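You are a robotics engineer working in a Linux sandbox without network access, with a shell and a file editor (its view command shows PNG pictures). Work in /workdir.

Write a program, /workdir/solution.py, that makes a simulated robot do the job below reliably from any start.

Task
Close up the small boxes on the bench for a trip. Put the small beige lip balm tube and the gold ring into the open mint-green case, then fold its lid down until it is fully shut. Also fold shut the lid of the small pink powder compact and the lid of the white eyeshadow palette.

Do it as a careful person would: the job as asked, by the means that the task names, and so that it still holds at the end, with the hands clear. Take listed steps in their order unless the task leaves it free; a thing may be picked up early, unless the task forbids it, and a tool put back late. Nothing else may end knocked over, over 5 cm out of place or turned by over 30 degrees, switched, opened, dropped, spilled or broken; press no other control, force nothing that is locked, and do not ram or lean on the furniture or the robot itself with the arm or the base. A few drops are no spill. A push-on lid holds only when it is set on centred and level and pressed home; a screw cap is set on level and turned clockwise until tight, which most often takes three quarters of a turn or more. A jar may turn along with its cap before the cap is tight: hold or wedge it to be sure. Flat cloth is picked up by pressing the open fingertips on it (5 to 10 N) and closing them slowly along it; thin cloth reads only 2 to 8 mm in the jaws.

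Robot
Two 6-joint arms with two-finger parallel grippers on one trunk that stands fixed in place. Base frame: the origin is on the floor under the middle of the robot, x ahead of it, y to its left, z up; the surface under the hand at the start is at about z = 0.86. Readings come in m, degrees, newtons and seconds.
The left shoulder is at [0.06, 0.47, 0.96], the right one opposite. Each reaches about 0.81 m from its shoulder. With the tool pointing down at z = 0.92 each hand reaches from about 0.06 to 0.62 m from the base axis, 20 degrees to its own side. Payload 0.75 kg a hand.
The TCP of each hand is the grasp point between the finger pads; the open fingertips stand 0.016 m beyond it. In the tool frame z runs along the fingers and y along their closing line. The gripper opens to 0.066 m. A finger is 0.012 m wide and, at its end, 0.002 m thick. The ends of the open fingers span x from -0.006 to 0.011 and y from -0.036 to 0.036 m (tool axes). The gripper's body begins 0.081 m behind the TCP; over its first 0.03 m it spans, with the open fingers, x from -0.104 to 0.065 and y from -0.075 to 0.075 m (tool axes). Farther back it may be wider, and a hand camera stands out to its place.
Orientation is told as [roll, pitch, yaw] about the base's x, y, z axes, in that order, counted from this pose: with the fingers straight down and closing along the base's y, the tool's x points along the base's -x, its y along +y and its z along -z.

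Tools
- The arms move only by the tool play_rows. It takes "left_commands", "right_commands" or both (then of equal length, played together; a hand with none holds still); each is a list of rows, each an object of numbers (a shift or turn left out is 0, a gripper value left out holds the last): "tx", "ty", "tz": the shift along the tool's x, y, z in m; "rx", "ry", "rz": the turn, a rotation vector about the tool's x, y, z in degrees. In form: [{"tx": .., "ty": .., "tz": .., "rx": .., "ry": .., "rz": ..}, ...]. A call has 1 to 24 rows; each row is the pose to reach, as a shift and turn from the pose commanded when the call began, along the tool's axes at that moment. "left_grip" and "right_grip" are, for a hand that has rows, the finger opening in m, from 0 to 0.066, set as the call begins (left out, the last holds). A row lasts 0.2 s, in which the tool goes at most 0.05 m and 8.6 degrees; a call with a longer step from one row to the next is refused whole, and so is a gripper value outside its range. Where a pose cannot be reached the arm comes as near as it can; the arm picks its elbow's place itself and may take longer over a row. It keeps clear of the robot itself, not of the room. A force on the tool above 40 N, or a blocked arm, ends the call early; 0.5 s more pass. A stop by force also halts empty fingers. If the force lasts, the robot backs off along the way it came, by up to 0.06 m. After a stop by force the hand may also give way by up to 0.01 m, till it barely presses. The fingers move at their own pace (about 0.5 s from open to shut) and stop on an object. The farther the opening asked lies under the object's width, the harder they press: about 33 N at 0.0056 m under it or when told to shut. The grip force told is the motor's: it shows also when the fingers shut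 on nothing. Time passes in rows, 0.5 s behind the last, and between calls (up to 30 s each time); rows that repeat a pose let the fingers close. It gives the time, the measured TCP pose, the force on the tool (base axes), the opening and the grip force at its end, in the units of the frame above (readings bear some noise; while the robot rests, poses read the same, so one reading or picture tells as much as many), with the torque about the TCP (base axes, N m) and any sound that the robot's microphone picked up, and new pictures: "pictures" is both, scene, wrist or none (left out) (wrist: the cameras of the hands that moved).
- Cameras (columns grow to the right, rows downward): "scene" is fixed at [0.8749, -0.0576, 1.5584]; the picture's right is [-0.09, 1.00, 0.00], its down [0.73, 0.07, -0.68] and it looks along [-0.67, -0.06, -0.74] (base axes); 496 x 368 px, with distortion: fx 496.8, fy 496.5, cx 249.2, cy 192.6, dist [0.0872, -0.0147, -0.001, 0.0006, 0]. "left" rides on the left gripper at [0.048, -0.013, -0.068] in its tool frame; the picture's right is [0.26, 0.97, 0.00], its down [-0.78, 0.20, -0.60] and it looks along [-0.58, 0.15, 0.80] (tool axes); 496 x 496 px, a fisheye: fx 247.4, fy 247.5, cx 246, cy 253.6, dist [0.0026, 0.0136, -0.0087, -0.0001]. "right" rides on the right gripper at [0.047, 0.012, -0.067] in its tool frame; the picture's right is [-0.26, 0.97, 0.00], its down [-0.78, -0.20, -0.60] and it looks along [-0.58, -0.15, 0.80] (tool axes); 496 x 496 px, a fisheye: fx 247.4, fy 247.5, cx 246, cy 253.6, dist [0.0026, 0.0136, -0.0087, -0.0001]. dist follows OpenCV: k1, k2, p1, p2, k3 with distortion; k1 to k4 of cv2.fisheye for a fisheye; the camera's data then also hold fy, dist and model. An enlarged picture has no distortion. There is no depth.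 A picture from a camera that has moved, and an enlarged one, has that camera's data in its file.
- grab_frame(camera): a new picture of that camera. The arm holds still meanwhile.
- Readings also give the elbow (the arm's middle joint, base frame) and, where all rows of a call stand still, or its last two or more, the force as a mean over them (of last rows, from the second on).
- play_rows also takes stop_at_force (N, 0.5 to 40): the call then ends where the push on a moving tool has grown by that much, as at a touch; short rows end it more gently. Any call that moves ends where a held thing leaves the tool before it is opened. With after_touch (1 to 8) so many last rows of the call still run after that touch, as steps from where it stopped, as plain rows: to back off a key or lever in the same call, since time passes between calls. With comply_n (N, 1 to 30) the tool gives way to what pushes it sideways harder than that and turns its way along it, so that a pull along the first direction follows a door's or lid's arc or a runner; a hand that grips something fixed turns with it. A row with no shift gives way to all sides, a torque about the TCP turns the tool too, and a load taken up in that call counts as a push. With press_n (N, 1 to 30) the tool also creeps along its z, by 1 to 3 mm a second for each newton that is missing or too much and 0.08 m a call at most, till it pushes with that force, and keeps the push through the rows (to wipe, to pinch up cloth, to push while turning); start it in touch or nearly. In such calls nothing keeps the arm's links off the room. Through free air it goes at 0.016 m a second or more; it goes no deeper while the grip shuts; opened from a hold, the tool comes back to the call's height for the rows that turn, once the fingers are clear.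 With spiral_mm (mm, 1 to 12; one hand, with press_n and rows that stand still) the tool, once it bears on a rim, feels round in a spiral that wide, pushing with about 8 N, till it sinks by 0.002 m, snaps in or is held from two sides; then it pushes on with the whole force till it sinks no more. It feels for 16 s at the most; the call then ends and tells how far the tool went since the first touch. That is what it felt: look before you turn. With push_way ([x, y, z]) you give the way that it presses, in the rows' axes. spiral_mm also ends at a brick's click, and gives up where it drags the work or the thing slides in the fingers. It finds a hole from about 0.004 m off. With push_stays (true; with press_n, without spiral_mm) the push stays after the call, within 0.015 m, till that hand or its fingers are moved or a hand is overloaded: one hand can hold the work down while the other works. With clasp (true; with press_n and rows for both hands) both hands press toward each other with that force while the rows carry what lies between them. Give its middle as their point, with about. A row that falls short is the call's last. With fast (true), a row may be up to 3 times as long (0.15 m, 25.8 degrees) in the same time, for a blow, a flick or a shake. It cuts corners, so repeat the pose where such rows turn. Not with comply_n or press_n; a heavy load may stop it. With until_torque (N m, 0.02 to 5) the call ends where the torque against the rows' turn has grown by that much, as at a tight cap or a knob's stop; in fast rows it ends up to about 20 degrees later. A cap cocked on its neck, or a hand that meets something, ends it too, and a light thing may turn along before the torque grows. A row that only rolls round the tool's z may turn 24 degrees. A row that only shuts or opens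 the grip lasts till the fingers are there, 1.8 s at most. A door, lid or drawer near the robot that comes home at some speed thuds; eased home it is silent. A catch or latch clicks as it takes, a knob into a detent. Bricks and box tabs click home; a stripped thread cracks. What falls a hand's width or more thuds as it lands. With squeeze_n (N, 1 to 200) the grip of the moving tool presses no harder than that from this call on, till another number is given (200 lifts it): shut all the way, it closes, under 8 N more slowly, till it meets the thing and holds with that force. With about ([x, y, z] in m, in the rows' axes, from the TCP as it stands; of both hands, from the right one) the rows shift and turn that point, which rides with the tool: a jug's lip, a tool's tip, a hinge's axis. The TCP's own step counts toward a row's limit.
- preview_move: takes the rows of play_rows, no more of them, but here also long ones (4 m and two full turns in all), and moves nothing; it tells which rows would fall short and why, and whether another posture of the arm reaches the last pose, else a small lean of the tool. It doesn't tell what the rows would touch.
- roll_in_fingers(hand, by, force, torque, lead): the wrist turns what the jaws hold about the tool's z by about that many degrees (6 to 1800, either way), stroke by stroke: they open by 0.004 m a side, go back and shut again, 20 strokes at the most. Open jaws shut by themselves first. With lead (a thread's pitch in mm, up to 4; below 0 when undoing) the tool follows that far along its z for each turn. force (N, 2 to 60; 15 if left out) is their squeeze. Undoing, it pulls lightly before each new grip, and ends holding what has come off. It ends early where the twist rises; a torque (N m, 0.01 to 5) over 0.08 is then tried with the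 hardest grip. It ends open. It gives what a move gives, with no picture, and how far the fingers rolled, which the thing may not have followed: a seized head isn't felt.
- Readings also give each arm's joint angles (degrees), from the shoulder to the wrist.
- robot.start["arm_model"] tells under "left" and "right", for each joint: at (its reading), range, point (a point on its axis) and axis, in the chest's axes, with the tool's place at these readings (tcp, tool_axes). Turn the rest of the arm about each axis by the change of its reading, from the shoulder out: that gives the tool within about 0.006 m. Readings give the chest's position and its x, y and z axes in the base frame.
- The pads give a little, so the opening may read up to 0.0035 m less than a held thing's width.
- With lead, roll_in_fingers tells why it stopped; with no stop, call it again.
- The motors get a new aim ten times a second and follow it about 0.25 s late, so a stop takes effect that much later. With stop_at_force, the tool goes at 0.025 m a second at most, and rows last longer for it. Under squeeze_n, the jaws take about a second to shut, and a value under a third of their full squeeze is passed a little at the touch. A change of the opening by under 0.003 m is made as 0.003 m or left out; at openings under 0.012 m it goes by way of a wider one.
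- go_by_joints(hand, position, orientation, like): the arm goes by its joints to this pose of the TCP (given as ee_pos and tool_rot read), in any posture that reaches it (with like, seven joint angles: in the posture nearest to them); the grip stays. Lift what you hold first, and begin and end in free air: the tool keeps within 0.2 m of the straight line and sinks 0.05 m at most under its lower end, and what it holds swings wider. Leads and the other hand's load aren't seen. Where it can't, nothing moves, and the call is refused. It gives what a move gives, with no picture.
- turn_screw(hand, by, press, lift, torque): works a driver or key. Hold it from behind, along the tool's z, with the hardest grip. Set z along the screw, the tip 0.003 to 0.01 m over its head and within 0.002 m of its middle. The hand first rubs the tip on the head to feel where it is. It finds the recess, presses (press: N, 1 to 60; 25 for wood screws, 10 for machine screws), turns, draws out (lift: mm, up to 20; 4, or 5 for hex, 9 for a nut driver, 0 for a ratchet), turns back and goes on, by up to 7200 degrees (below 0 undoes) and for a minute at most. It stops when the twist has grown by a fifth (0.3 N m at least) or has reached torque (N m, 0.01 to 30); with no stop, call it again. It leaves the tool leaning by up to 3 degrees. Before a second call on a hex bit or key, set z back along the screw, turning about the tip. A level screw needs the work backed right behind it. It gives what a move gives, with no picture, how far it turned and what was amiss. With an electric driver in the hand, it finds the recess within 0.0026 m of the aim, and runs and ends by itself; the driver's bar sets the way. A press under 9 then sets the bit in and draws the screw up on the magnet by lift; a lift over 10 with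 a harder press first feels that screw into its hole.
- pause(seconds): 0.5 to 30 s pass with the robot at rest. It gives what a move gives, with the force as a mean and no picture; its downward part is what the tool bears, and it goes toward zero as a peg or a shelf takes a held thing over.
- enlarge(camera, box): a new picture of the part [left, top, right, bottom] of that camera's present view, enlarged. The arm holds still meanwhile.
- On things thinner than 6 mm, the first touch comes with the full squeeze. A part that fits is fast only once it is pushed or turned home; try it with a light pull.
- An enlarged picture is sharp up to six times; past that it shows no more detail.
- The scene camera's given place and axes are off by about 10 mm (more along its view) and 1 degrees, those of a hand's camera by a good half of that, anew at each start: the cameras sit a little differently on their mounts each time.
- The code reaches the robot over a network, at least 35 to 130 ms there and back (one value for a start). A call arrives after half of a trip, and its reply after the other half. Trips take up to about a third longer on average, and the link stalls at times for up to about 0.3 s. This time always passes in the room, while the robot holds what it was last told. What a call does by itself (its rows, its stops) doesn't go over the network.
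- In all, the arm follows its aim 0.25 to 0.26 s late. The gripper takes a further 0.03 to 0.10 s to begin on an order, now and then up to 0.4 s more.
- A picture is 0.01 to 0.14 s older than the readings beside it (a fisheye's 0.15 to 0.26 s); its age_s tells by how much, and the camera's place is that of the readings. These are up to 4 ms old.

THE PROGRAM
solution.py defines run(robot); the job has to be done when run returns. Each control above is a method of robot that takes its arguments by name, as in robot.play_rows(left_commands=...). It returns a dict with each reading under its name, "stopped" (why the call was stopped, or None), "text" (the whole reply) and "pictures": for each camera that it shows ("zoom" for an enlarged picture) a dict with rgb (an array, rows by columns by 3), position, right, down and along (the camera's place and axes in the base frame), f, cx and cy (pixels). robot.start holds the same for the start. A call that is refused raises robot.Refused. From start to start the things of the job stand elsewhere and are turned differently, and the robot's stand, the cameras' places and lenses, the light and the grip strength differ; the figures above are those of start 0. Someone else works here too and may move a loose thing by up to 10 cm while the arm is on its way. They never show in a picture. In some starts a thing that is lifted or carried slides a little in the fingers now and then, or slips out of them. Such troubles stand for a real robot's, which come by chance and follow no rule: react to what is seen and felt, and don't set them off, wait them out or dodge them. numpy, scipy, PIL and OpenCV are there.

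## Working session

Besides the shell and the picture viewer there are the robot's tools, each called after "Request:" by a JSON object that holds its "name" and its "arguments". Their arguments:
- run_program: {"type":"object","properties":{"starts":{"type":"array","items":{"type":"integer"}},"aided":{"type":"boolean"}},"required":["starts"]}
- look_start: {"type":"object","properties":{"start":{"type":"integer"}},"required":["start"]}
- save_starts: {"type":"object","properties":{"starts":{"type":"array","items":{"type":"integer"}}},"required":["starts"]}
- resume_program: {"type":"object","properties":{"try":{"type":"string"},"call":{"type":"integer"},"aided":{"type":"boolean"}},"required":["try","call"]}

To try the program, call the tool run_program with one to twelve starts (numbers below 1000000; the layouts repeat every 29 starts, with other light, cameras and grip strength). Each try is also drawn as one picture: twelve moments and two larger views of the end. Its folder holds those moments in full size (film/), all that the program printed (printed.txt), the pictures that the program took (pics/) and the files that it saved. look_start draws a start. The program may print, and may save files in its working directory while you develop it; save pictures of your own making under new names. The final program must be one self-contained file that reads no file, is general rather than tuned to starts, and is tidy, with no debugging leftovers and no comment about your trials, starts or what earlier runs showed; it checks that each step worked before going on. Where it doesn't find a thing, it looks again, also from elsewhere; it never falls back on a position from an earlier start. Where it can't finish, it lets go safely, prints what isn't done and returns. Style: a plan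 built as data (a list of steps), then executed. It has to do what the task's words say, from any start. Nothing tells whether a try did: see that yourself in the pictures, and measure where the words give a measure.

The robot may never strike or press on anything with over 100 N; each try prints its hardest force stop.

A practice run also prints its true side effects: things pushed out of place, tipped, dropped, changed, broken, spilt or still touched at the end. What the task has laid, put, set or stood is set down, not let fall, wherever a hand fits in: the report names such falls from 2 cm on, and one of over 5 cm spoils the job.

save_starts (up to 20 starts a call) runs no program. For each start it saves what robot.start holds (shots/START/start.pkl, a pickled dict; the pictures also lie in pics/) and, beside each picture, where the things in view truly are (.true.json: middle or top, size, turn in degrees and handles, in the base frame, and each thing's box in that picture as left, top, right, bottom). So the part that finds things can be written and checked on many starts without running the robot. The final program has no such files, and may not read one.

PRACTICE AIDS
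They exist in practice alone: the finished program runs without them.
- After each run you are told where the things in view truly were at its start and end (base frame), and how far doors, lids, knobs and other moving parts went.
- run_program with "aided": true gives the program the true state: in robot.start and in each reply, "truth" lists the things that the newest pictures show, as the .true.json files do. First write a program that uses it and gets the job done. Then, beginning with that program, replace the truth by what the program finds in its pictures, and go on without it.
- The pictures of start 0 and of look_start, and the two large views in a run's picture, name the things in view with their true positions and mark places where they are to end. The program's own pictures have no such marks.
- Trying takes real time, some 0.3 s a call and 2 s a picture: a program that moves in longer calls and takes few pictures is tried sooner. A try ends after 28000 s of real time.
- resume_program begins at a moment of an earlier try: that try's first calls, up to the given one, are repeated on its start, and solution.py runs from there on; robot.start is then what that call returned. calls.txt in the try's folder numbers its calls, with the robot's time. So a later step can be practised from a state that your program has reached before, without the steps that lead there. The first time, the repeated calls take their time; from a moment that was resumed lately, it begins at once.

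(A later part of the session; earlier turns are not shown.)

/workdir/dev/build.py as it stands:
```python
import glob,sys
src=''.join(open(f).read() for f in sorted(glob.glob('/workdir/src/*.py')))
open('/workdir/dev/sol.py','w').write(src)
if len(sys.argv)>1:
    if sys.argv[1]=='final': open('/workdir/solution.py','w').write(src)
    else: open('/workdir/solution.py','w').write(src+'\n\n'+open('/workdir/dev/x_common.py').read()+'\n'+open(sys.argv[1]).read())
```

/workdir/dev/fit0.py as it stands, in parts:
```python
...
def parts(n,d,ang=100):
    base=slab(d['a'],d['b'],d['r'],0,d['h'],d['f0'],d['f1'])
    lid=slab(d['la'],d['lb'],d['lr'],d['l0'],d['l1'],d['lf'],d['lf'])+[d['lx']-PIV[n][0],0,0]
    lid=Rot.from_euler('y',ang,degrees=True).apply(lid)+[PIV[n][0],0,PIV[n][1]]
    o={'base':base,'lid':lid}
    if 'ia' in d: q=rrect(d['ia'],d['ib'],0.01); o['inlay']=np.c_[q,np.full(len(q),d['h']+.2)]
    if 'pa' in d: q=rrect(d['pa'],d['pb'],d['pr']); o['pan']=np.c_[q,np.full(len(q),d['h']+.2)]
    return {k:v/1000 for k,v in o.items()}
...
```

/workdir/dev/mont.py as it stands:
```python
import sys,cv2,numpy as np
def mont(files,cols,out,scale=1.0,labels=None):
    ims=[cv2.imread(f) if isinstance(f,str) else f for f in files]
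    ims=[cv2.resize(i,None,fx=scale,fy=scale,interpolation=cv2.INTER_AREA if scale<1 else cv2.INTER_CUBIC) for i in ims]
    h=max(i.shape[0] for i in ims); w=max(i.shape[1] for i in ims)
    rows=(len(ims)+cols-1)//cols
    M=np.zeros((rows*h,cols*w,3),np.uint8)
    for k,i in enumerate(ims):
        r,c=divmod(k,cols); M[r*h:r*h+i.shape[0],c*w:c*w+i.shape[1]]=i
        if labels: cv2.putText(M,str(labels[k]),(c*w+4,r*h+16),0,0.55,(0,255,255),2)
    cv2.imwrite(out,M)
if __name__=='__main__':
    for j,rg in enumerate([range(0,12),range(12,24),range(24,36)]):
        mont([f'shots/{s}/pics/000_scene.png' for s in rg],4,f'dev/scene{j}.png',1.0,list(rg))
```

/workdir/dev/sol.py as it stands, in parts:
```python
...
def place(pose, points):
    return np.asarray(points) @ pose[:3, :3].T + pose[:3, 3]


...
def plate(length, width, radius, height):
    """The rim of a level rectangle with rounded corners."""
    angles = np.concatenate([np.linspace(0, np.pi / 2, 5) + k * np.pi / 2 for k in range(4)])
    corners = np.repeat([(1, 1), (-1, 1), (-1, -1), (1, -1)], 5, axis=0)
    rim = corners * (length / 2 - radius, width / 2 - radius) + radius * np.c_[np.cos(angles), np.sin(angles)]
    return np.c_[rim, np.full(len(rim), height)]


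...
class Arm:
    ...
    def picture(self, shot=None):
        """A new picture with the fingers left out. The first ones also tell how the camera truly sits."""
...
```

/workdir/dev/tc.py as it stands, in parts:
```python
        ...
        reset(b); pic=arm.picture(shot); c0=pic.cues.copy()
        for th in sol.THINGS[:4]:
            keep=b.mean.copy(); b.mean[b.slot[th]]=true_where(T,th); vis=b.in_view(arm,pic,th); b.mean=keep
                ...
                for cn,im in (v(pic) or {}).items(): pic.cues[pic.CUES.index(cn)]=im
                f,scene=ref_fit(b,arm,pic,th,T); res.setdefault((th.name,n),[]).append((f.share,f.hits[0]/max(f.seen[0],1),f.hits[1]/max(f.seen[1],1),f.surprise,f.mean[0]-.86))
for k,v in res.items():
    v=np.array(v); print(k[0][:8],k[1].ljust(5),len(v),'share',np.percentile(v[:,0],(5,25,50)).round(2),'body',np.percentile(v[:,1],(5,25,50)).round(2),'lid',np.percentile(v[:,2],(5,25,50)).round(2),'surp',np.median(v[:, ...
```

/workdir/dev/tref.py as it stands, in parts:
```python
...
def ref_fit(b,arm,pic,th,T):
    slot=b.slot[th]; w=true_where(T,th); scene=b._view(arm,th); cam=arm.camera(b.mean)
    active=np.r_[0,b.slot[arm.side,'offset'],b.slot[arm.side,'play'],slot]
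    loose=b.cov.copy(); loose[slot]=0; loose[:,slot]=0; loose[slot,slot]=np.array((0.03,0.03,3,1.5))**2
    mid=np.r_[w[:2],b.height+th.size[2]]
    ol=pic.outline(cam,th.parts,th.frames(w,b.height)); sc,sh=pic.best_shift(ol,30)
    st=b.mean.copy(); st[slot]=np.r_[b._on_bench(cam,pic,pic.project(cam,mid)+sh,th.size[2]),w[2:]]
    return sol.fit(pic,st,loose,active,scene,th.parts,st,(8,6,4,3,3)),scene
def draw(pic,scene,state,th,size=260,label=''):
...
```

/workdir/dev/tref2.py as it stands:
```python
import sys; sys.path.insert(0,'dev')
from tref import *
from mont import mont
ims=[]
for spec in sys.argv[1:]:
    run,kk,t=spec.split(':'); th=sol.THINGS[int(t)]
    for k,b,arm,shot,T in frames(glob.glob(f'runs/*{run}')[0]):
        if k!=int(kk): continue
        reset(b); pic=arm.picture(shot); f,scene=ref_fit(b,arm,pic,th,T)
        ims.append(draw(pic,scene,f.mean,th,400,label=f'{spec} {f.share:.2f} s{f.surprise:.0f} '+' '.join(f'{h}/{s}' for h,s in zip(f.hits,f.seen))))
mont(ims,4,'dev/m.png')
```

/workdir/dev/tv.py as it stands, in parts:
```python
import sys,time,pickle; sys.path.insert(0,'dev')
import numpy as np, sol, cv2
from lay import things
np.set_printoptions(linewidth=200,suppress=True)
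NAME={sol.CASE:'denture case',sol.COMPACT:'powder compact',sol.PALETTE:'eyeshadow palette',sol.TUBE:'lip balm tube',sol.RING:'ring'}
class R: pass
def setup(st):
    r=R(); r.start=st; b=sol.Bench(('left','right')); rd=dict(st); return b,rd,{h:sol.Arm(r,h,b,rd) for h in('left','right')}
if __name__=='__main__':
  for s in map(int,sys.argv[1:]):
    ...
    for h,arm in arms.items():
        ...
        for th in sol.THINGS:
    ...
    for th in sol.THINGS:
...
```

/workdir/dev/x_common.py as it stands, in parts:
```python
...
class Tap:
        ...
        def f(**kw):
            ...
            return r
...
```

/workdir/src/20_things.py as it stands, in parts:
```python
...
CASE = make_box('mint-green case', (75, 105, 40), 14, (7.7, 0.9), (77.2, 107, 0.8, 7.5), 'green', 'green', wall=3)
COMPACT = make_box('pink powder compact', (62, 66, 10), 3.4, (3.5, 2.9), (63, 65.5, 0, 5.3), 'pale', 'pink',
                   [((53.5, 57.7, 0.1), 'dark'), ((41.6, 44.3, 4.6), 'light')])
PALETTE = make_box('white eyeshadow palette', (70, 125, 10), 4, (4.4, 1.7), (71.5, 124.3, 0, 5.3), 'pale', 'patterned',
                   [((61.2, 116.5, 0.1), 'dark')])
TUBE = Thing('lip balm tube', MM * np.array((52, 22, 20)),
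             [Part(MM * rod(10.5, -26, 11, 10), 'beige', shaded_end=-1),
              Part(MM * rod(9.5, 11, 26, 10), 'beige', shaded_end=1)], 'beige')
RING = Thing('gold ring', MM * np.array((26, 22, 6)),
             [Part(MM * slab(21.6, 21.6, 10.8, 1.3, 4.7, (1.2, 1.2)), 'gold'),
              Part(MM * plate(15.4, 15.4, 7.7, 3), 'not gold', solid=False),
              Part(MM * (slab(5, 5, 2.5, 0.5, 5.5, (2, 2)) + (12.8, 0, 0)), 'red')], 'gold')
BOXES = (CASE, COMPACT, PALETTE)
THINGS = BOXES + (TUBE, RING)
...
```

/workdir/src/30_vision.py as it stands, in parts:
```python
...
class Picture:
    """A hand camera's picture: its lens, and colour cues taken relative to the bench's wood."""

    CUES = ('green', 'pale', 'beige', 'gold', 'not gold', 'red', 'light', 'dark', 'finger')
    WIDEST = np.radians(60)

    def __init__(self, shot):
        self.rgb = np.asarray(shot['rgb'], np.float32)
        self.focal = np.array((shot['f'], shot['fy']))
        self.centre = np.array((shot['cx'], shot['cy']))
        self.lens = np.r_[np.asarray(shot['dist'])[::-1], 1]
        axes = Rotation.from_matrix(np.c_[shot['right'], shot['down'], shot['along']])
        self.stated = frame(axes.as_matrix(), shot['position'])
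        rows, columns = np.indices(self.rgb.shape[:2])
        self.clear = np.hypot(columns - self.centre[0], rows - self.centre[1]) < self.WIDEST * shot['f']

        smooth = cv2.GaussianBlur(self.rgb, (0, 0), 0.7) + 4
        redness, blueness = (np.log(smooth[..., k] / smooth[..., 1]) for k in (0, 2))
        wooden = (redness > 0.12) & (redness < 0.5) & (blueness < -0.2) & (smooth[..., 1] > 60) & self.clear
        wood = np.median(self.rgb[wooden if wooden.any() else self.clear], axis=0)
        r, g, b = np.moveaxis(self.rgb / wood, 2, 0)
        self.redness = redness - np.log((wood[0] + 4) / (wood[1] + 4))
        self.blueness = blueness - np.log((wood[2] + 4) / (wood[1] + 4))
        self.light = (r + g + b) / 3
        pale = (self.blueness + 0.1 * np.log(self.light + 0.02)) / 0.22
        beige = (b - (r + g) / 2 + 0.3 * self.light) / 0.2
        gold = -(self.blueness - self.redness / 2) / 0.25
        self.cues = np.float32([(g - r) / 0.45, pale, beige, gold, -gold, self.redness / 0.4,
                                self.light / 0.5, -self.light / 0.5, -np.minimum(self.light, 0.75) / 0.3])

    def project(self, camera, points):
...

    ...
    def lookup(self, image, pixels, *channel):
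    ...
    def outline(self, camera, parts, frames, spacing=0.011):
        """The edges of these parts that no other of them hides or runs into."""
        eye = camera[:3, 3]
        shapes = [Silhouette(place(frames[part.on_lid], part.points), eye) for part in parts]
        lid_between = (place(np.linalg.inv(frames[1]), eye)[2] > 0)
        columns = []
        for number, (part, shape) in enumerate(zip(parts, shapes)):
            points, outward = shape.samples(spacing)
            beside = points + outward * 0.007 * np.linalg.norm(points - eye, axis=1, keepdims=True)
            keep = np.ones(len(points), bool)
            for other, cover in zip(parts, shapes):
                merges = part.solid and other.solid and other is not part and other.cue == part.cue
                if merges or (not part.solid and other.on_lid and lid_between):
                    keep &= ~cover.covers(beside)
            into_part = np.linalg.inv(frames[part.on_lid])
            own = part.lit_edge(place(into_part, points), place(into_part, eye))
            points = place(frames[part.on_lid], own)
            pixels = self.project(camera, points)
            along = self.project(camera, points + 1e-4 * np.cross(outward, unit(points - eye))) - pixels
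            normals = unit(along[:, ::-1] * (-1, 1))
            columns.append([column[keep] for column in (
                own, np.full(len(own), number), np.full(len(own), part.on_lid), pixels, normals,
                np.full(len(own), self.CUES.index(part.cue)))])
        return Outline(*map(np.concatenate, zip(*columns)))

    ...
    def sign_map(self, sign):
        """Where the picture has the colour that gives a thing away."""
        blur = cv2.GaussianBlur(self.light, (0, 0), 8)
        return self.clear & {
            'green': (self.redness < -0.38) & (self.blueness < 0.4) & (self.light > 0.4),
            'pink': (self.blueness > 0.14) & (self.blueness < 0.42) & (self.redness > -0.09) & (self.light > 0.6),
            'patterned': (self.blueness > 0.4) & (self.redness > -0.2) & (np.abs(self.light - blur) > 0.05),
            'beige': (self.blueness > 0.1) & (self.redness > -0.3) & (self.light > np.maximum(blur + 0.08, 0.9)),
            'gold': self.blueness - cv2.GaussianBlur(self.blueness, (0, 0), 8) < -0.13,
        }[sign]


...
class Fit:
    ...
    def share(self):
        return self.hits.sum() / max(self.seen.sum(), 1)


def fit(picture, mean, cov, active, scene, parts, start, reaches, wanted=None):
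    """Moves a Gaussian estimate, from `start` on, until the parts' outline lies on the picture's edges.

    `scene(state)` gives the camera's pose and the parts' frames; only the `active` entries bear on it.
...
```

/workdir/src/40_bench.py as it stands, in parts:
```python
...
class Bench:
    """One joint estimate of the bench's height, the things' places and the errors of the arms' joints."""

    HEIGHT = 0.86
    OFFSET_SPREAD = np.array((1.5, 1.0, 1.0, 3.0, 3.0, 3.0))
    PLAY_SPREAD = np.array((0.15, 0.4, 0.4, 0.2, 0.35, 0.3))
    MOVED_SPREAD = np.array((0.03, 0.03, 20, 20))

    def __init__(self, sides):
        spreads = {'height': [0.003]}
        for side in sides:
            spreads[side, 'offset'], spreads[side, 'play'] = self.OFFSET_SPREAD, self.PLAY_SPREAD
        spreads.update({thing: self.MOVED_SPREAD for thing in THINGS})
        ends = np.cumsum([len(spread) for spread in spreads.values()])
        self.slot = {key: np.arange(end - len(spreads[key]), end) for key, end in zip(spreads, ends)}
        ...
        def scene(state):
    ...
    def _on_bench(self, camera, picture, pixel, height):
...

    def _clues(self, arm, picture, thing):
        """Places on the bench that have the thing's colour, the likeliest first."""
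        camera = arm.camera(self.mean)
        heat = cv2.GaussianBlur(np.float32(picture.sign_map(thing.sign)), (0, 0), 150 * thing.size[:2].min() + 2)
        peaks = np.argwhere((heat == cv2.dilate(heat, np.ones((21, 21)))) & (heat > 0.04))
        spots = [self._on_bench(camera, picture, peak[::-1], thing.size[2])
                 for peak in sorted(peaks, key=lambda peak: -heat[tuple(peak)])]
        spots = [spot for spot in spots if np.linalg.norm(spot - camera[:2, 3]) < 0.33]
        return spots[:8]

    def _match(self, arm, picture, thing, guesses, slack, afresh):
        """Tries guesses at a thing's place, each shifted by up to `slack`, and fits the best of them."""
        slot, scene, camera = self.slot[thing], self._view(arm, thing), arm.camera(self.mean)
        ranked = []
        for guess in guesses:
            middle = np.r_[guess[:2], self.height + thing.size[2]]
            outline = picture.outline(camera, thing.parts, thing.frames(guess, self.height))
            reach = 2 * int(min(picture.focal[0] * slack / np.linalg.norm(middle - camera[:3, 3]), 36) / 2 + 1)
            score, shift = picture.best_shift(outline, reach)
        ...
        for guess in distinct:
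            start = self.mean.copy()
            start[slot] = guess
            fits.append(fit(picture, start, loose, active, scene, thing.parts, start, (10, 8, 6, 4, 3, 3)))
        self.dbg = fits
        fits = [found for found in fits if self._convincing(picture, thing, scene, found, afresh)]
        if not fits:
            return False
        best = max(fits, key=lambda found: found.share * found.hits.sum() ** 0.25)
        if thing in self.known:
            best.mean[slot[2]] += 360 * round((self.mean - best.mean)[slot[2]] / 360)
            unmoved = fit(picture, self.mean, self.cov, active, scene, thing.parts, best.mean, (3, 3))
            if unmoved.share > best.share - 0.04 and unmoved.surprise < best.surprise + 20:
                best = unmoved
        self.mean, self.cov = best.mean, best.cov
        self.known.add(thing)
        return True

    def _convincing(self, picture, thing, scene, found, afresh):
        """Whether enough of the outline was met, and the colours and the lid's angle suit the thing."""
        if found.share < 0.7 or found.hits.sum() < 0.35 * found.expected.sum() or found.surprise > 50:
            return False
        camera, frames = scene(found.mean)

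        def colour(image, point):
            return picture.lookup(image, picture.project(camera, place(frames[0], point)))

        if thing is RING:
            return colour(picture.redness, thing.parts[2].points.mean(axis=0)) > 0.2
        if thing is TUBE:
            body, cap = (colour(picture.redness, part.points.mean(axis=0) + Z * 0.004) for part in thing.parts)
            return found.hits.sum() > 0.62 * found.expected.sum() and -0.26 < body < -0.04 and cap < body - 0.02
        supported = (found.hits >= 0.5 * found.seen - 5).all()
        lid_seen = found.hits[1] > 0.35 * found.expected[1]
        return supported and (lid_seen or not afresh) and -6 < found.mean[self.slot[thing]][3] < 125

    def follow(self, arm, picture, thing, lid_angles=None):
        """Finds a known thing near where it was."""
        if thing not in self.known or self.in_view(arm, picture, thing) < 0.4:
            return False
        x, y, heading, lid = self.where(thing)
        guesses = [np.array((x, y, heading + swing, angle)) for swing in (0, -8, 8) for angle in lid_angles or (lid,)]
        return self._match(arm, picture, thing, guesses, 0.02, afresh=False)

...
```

View /workdir/dev/m.png

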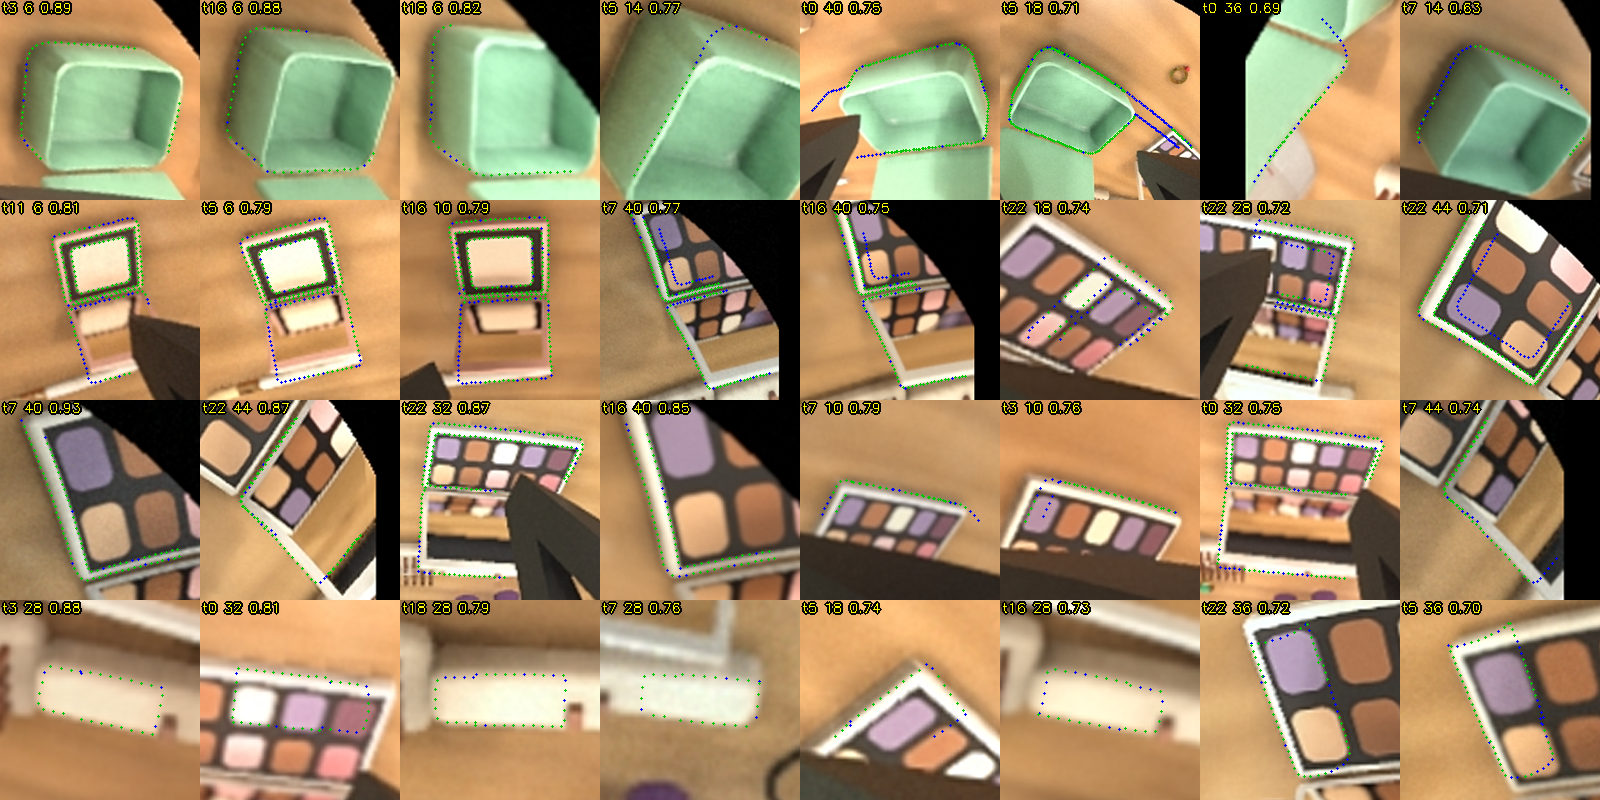

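```bash
cd /workdir && python3 - <<'EOF'
p='src/40_bench.py'; s=open(p).read()
a=s.index('    def _clues('); b=s.index('    def _match(')
s=s[:a]+'''    def _clues(self, arm, picture, thing):
        """Places on the bench near the camera that have the thing's colour, the likeliest first."""
        camera, spots = arm.camera(self.mean), []
        heat = cv2.GaussianBlur(np.float32(picture.sign_map(thing.sign)), (0, 0), 150 * thing.size[:2].min() + 2)
        while heat.max() > 0.04 and len(spots) < 8:
            peak = cv2.minMaxLoc(heat)[3]
            spot = self._on_bench(camera, picture, peak, thing.size[2])
            away = np.linalg.norm(np.r_[spot, self.height] - camera[:3, 3])
            cv2.circle(heat, peak, int(np.clip(130 * thing.size[0] / away, 16, 45)), 0, -1)
            if np.linalg.norm(spot - camera[:2, 3]) < 0.27:
                spots.append(spot)
        return spots

'''+s[b:]
s=s.replace("best = max(fits, key=lambda found: found.share * found.hits.sum() ** 0.25)","best = max(fits, key=lambda found: found.evidence)")
a=s.index('    def _convincing('); b=s.index('    def follow(')
s=s[:a]+'''    def _convincing(self, picture, thing, scene, found, afresh):
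        """Whether enough of the outline was met, and the colours and the lid's angle suit the thing."""
        in_view = found.seen.sum() > (0.7 if afresh else 0.4) * found.expected.sum()
        if not in_view or found.share < (0.72 if thing in BOXES else 0.6) or found.surprise > 50:
            return False
        camera, frames = scene(found.mean)

        def colour(image, points):
            return picture.lookup(image, picture.project(camera, place(frames[0], points)))

        if thing is RING:
            return colour(picture.redness, thing.parts[2].points.mean(axis=0)) > 0.2
        if thing is TUBE:
            spine, surround = np.linspace((-0.02, 0, 0.015), (0.02, 0, 0.015), 9), plate(0.075, 0.05, 0.024, 0.004)
            bright, blue = colour(picture.light, spine), colour(picture.blueness, spine)
            even = np.sort(bright)[2] > max(0.8 * bright.max(), 1) and 0.08 < np.median(blue) < 0.5
            return found.share > 0.7 and even and (colour(picture.blueness, surround) < 0.6 * np.median(blue)).mean() > 0.7
        supported = (found.hits >= 0.45 * found.seen - 3).all()
        lid_seen = found.hits[1] > 0.3 * found.expected[1]
        return supported and (lid_seen or not afresh) and -6 < found.mean[self.slot[thing]][3] < 125

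'''+s[b:]
s=s.replace("MOVED_SPREAD = np.array((0.03, 0.03, 20, 20))","MOVED_SPREAD = np.array((0.03, 0.03, 20, 8))")
open(p,'w').write(s)
p='src/30_vision.py'; s=open(p).read()
s=s.replace('''        return self.hits.sum() / max(self.seen.sum(), 1)
''','''        return self.hits.sum() / max(self.seen.sum(), 1)

    @property
    def evidence(self):
        return 2 * self.hits.sum() - self.seen.sum()
''')
s=s.replace("(self.blueness > 0.4) & (self.redness > -0.2) & (np.abs(self.light - blur) > 0.05),","(self.blueness > 0.2) & (self.redness > -0.3) & (self.redness < 0.2),")
s=s.replace("'patterned':","'pale':")
open(p,'w').write(s)
p='src/20_things.py'; s=open(p).read()
s=s.replace("'pale', 'patterned',","'pale', 'pale',")
open(p,'w').write(s)
EOF
python3 dev/build.py; export OMP_NUM_THREADS=1 OPENBLAS_NUM_THREADS=1; (python3 dev/tr.py runs/007_start{0,3,5,7} > /tmp/a.txt & python3 dev/tr.py runs/007_start{11,16,18,22} > /tmp/b.txt; wait); cat /tmp/a.txt /tmp/b.txt
```

```text
007_start0 6:.m.++ 10:+m++m 14:.+... 18:++... 22:+m.+. 28:....+ 32:..+mm 36:..+.. 40:+.+++ 44:+.+++ 89s
007_start3 6:.+.+. 10:++.++ 14:.+.+. 18:++... 22:++m++ 28:+.+.m 32:+.+++ 36:..+.+ 40:+..+. 44:+m..+ 92s
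  wrong runs/007_start5 6 pink powder compact [ 0.004  0.    -0.654 13.867]
007_start5 6:.X.++ 10:++.++ 14:.+... 18:+...+ 22:++.+. 28:+.+.+ 32:+.+++ 36:..+.+ 40:++m.+ 44:+...+ 91s
007_start7 6:.m.+. 10:+..++ 14:.+... 18:++.+. 22:++m+. 28:..+.+ 32:+.+++ 36:..+.. 40:+..+. 44:.m.++ 95s
{'mint-gre': '+24 m0 X0 ', 'pink pow': '+14 m6 X1 ', 'white ey': '+14 m3 X0 ', 'lip balm': '+22 m1 X0 ', 'gold rin': '+21 m3 X0 '}
07_start11 6:++.+. 10:++.++ 14:.+... 18:+...+ 22:..m++ 28:..+.+ 32:+.+++ 36:..+.+ 40:+++.+ 44:+.+.+ 95s
  wrong runs/007_start16 6 pink powder compact [  0.035  -0.016 270.839  -6.179]
07_start16 6:.X... 10:.+.++ 14:.+.+. 18:++.++ 22:+.m++ 28:+.+.m 32:+m+++ 36:..+.+ 40:+..+. 44:.m.m+ 88s
07_start18 6:.+... 10:.+.++ 14:.+... 18:++.++ 22:...+. 28:+.+.+ 32:++++m 36:..+.. 40:+..+m 44:.m..+ 86s
07_start22 6:.m.+m 10:+..++ 14:.+.+. 18:+...+ 22:++.+. 28:....+ 32:..+++ 36:..+.+ 40:+..+. 44:.m.++ 93s
{'mint-gre': '+19 m0 X0 ', 'pink pow': '+14 m5 X1 ', 'white ey': '+13 m2 X0 ', 'lip balm': '+22 m1 X0 ', 'gold rin': '+24 m4 X0 '}
```

```bash
cd /workdir && python3 dev/tref2.py 007_start{0,7,22,16}:6:1 007_start0:{10,22}:1 007_start16:{32,10}:1 007_start{0,3,7,22}:14:1
```

```text
(no output)
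```

View /workdir/dev/m.png

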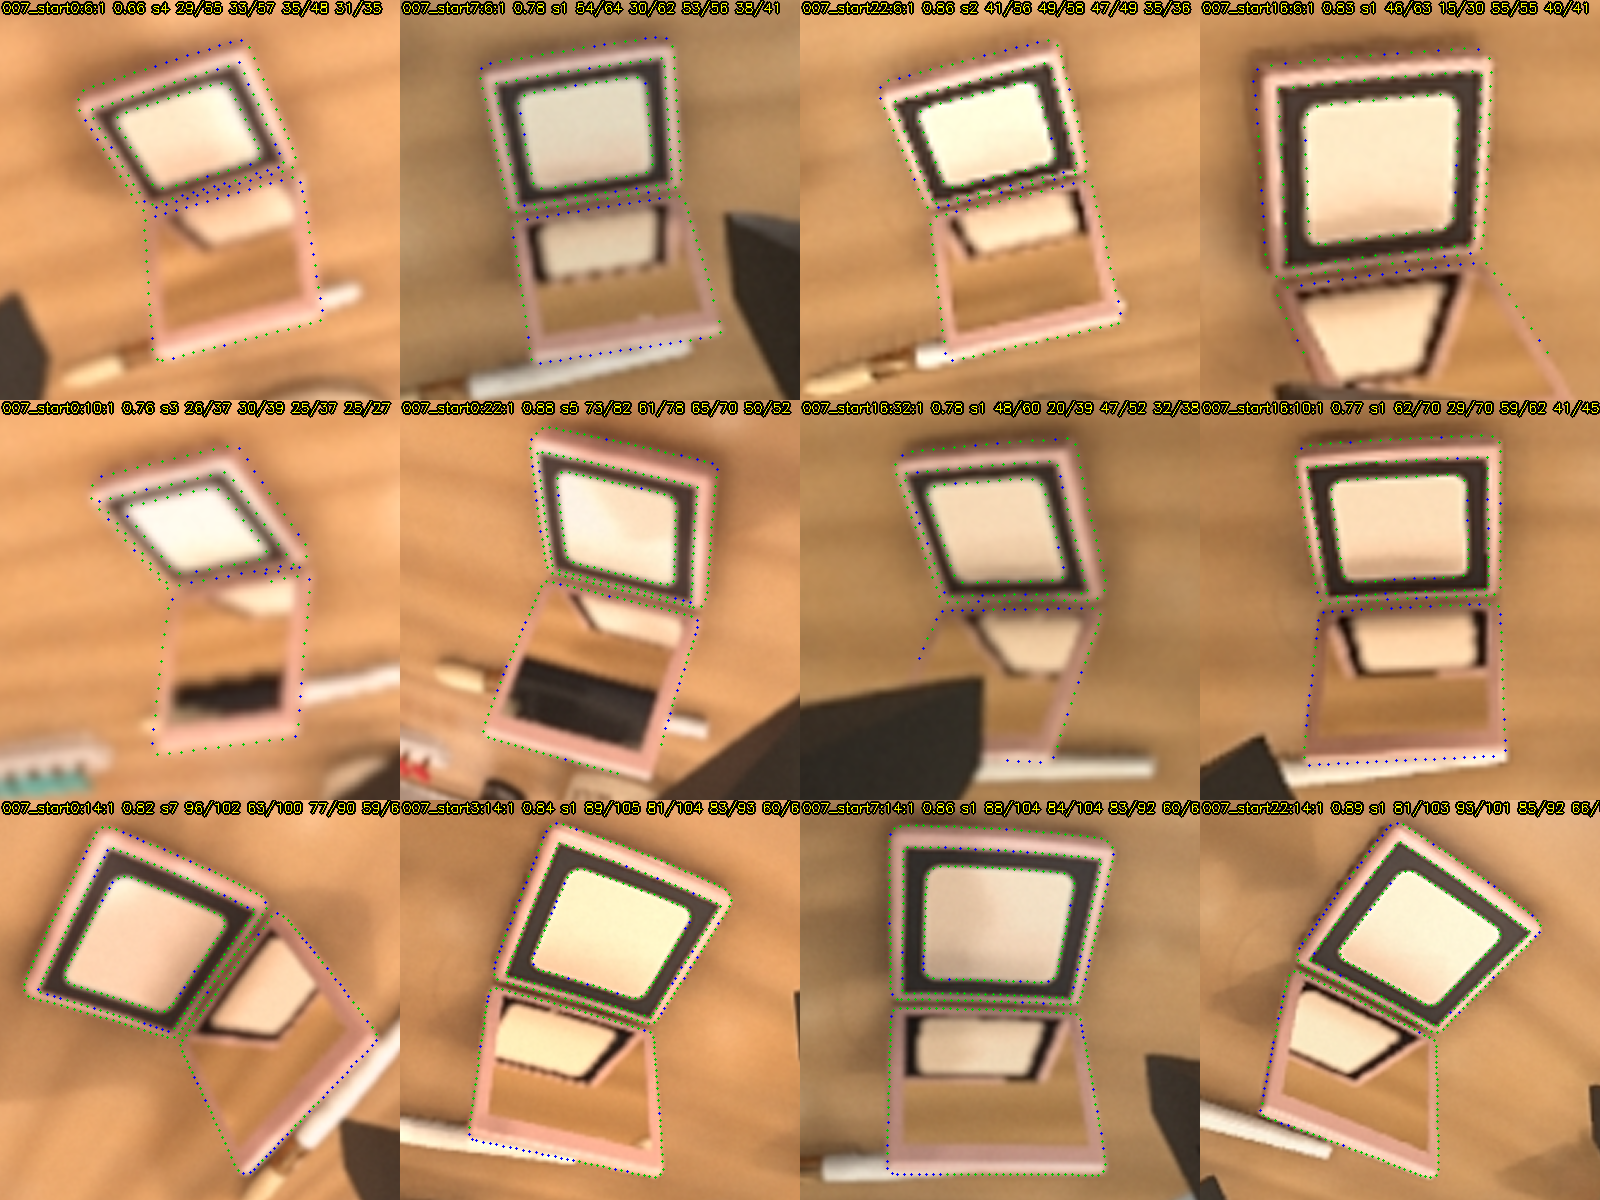

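```bash
cd /workdir && python3 - <<'EOF'
p='src/30_vision.py'; s=open(p).read()
s=s.replace("CUES = ('green', 'pale',","CUES = ('green', 'pale', 'pink',")
s=s.replace("[(g - r) / 0.45, pale, beige,","[(g - r) / 0.45, pale, pink, beige,")
s=s.replace("        beige = (b","        pink = (self.blueness + 0.8 * self.redness + 0.1 * np.log(self.light + 0.02)) / 0.18\n        beige = (b")
s=s.replace("outward * 0.007","outward * 0.014")
open(p,'w').write(s)
p='src/20_things.py'; s=open(p).read()
s=s.replace("'pale', 'pink',","'pink', 'pink',")
open(p,'w').write(s)
p='dev/tc.py'; s=open(p).read()
a=s.index('V={'); b=s.index('res={}')
s=s[:a]+'''L=lambda p:np.log(p.light+.02)
V={f'{a} {c} {d}':(lambda p,a=a,c=c,d=d:dict(pink=(p.blueness+a*p.redness+c*L(p))/d)) for a,c,d in((0,.1,.22),(0.5,.1,.18),(0.8,.1,.18),(0.8,.1,.14),(1.2,.1,.14),(0.8,.2,.16),(0.8,0,.14),(1.2,.2,.14))}
'''+s[b:]
s=s.replace("sol.THINGS[:4]","[sol.COMPACT]").replace("np.array((0.03,0.03,3,1.5))","np.array((0.03,0.03,3,8))").replace("f.mean[0]-.86","abs(f.mean[b.slot[th]][3]-100)").replace("'h',(1000*v[:,4].mean()).round(2)","'lid err',np.percentile(v[:,4],(50,90,100)).round(1)")
open(p,'w').write(s)
EOF
sed -i 's/np.array((0.03,0.03,3,1.5))/np.array((0.03,0.03,3,8))/; s/(8,6,4,3,3)/(10,8,6,4,3,3)/' dev/tref.py; python3 dev/build.py; export OMP_NUM_THREADS=1 OPENBLAS_NUM_THREADS=1; python3 dev/tc.py runs/007_start*
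```

```text
pink pow 0 0.1 0.22 44 share [0.7  0.81 0.85] body [0.52 0.72 0.82] lid [0.47 0.67 0.81] surp 1.3 lid err [ 0.9  2.4 14.6]
pink pow 0.5 0.1 0.18 44 share [0.74 0.84 0.87] body [0.61 0.77 0.86] lid [0.51 0.71 0.82] surp 1.3 lid err [ 0.5  2.3 15.5]
pink pow 0.8 0.1 0.18 44 share [0.76 0.82 0.86] body [0.61 0.79 0.84] lid [0.53 0.68 0.82] surp 1.4 lid err [ 0.7  2.2 15.8]
pink pow 0.8 0.1 0.14 44 share [0.75 0.82 0.86] body [0.62 0.79 0.83] lid [0.5  0.7  0.84] surp 1.4 lid err [ 0.7  2.5 15.8]
pink pow 1.2 0.1 0.14 44 share [0.75 0.83 0.86] body [0.65 0.77 0.83] lid [0.63 0.73 0.82] surp 1.6 lid err [1.3 5.6 7.8]
pink pow 0.8 0.2 0.16 44 share [0.74 0.82 0.87] body [0.59 0.76 0.83] lid [0.53 0.66 0.86] surp 1.3 lid err [ 0.7  2.4 16.3]
pink pow 0.8 0 0.14 44 share [0.78 0.82 0.87] body [0.71 0.79 0.85] lid [0.54 0.75 0.82] surp 1.7 lid err [ 1.   3.7 12.1]
pink pow 1.2 0.2 0.14 44 share [0.75 0.83 0.87] body [0.57 0.82 0.86] lid [0.59 0.71 0.83] surp 1.4 lid err [ 0.9  6.4 11.3]
```

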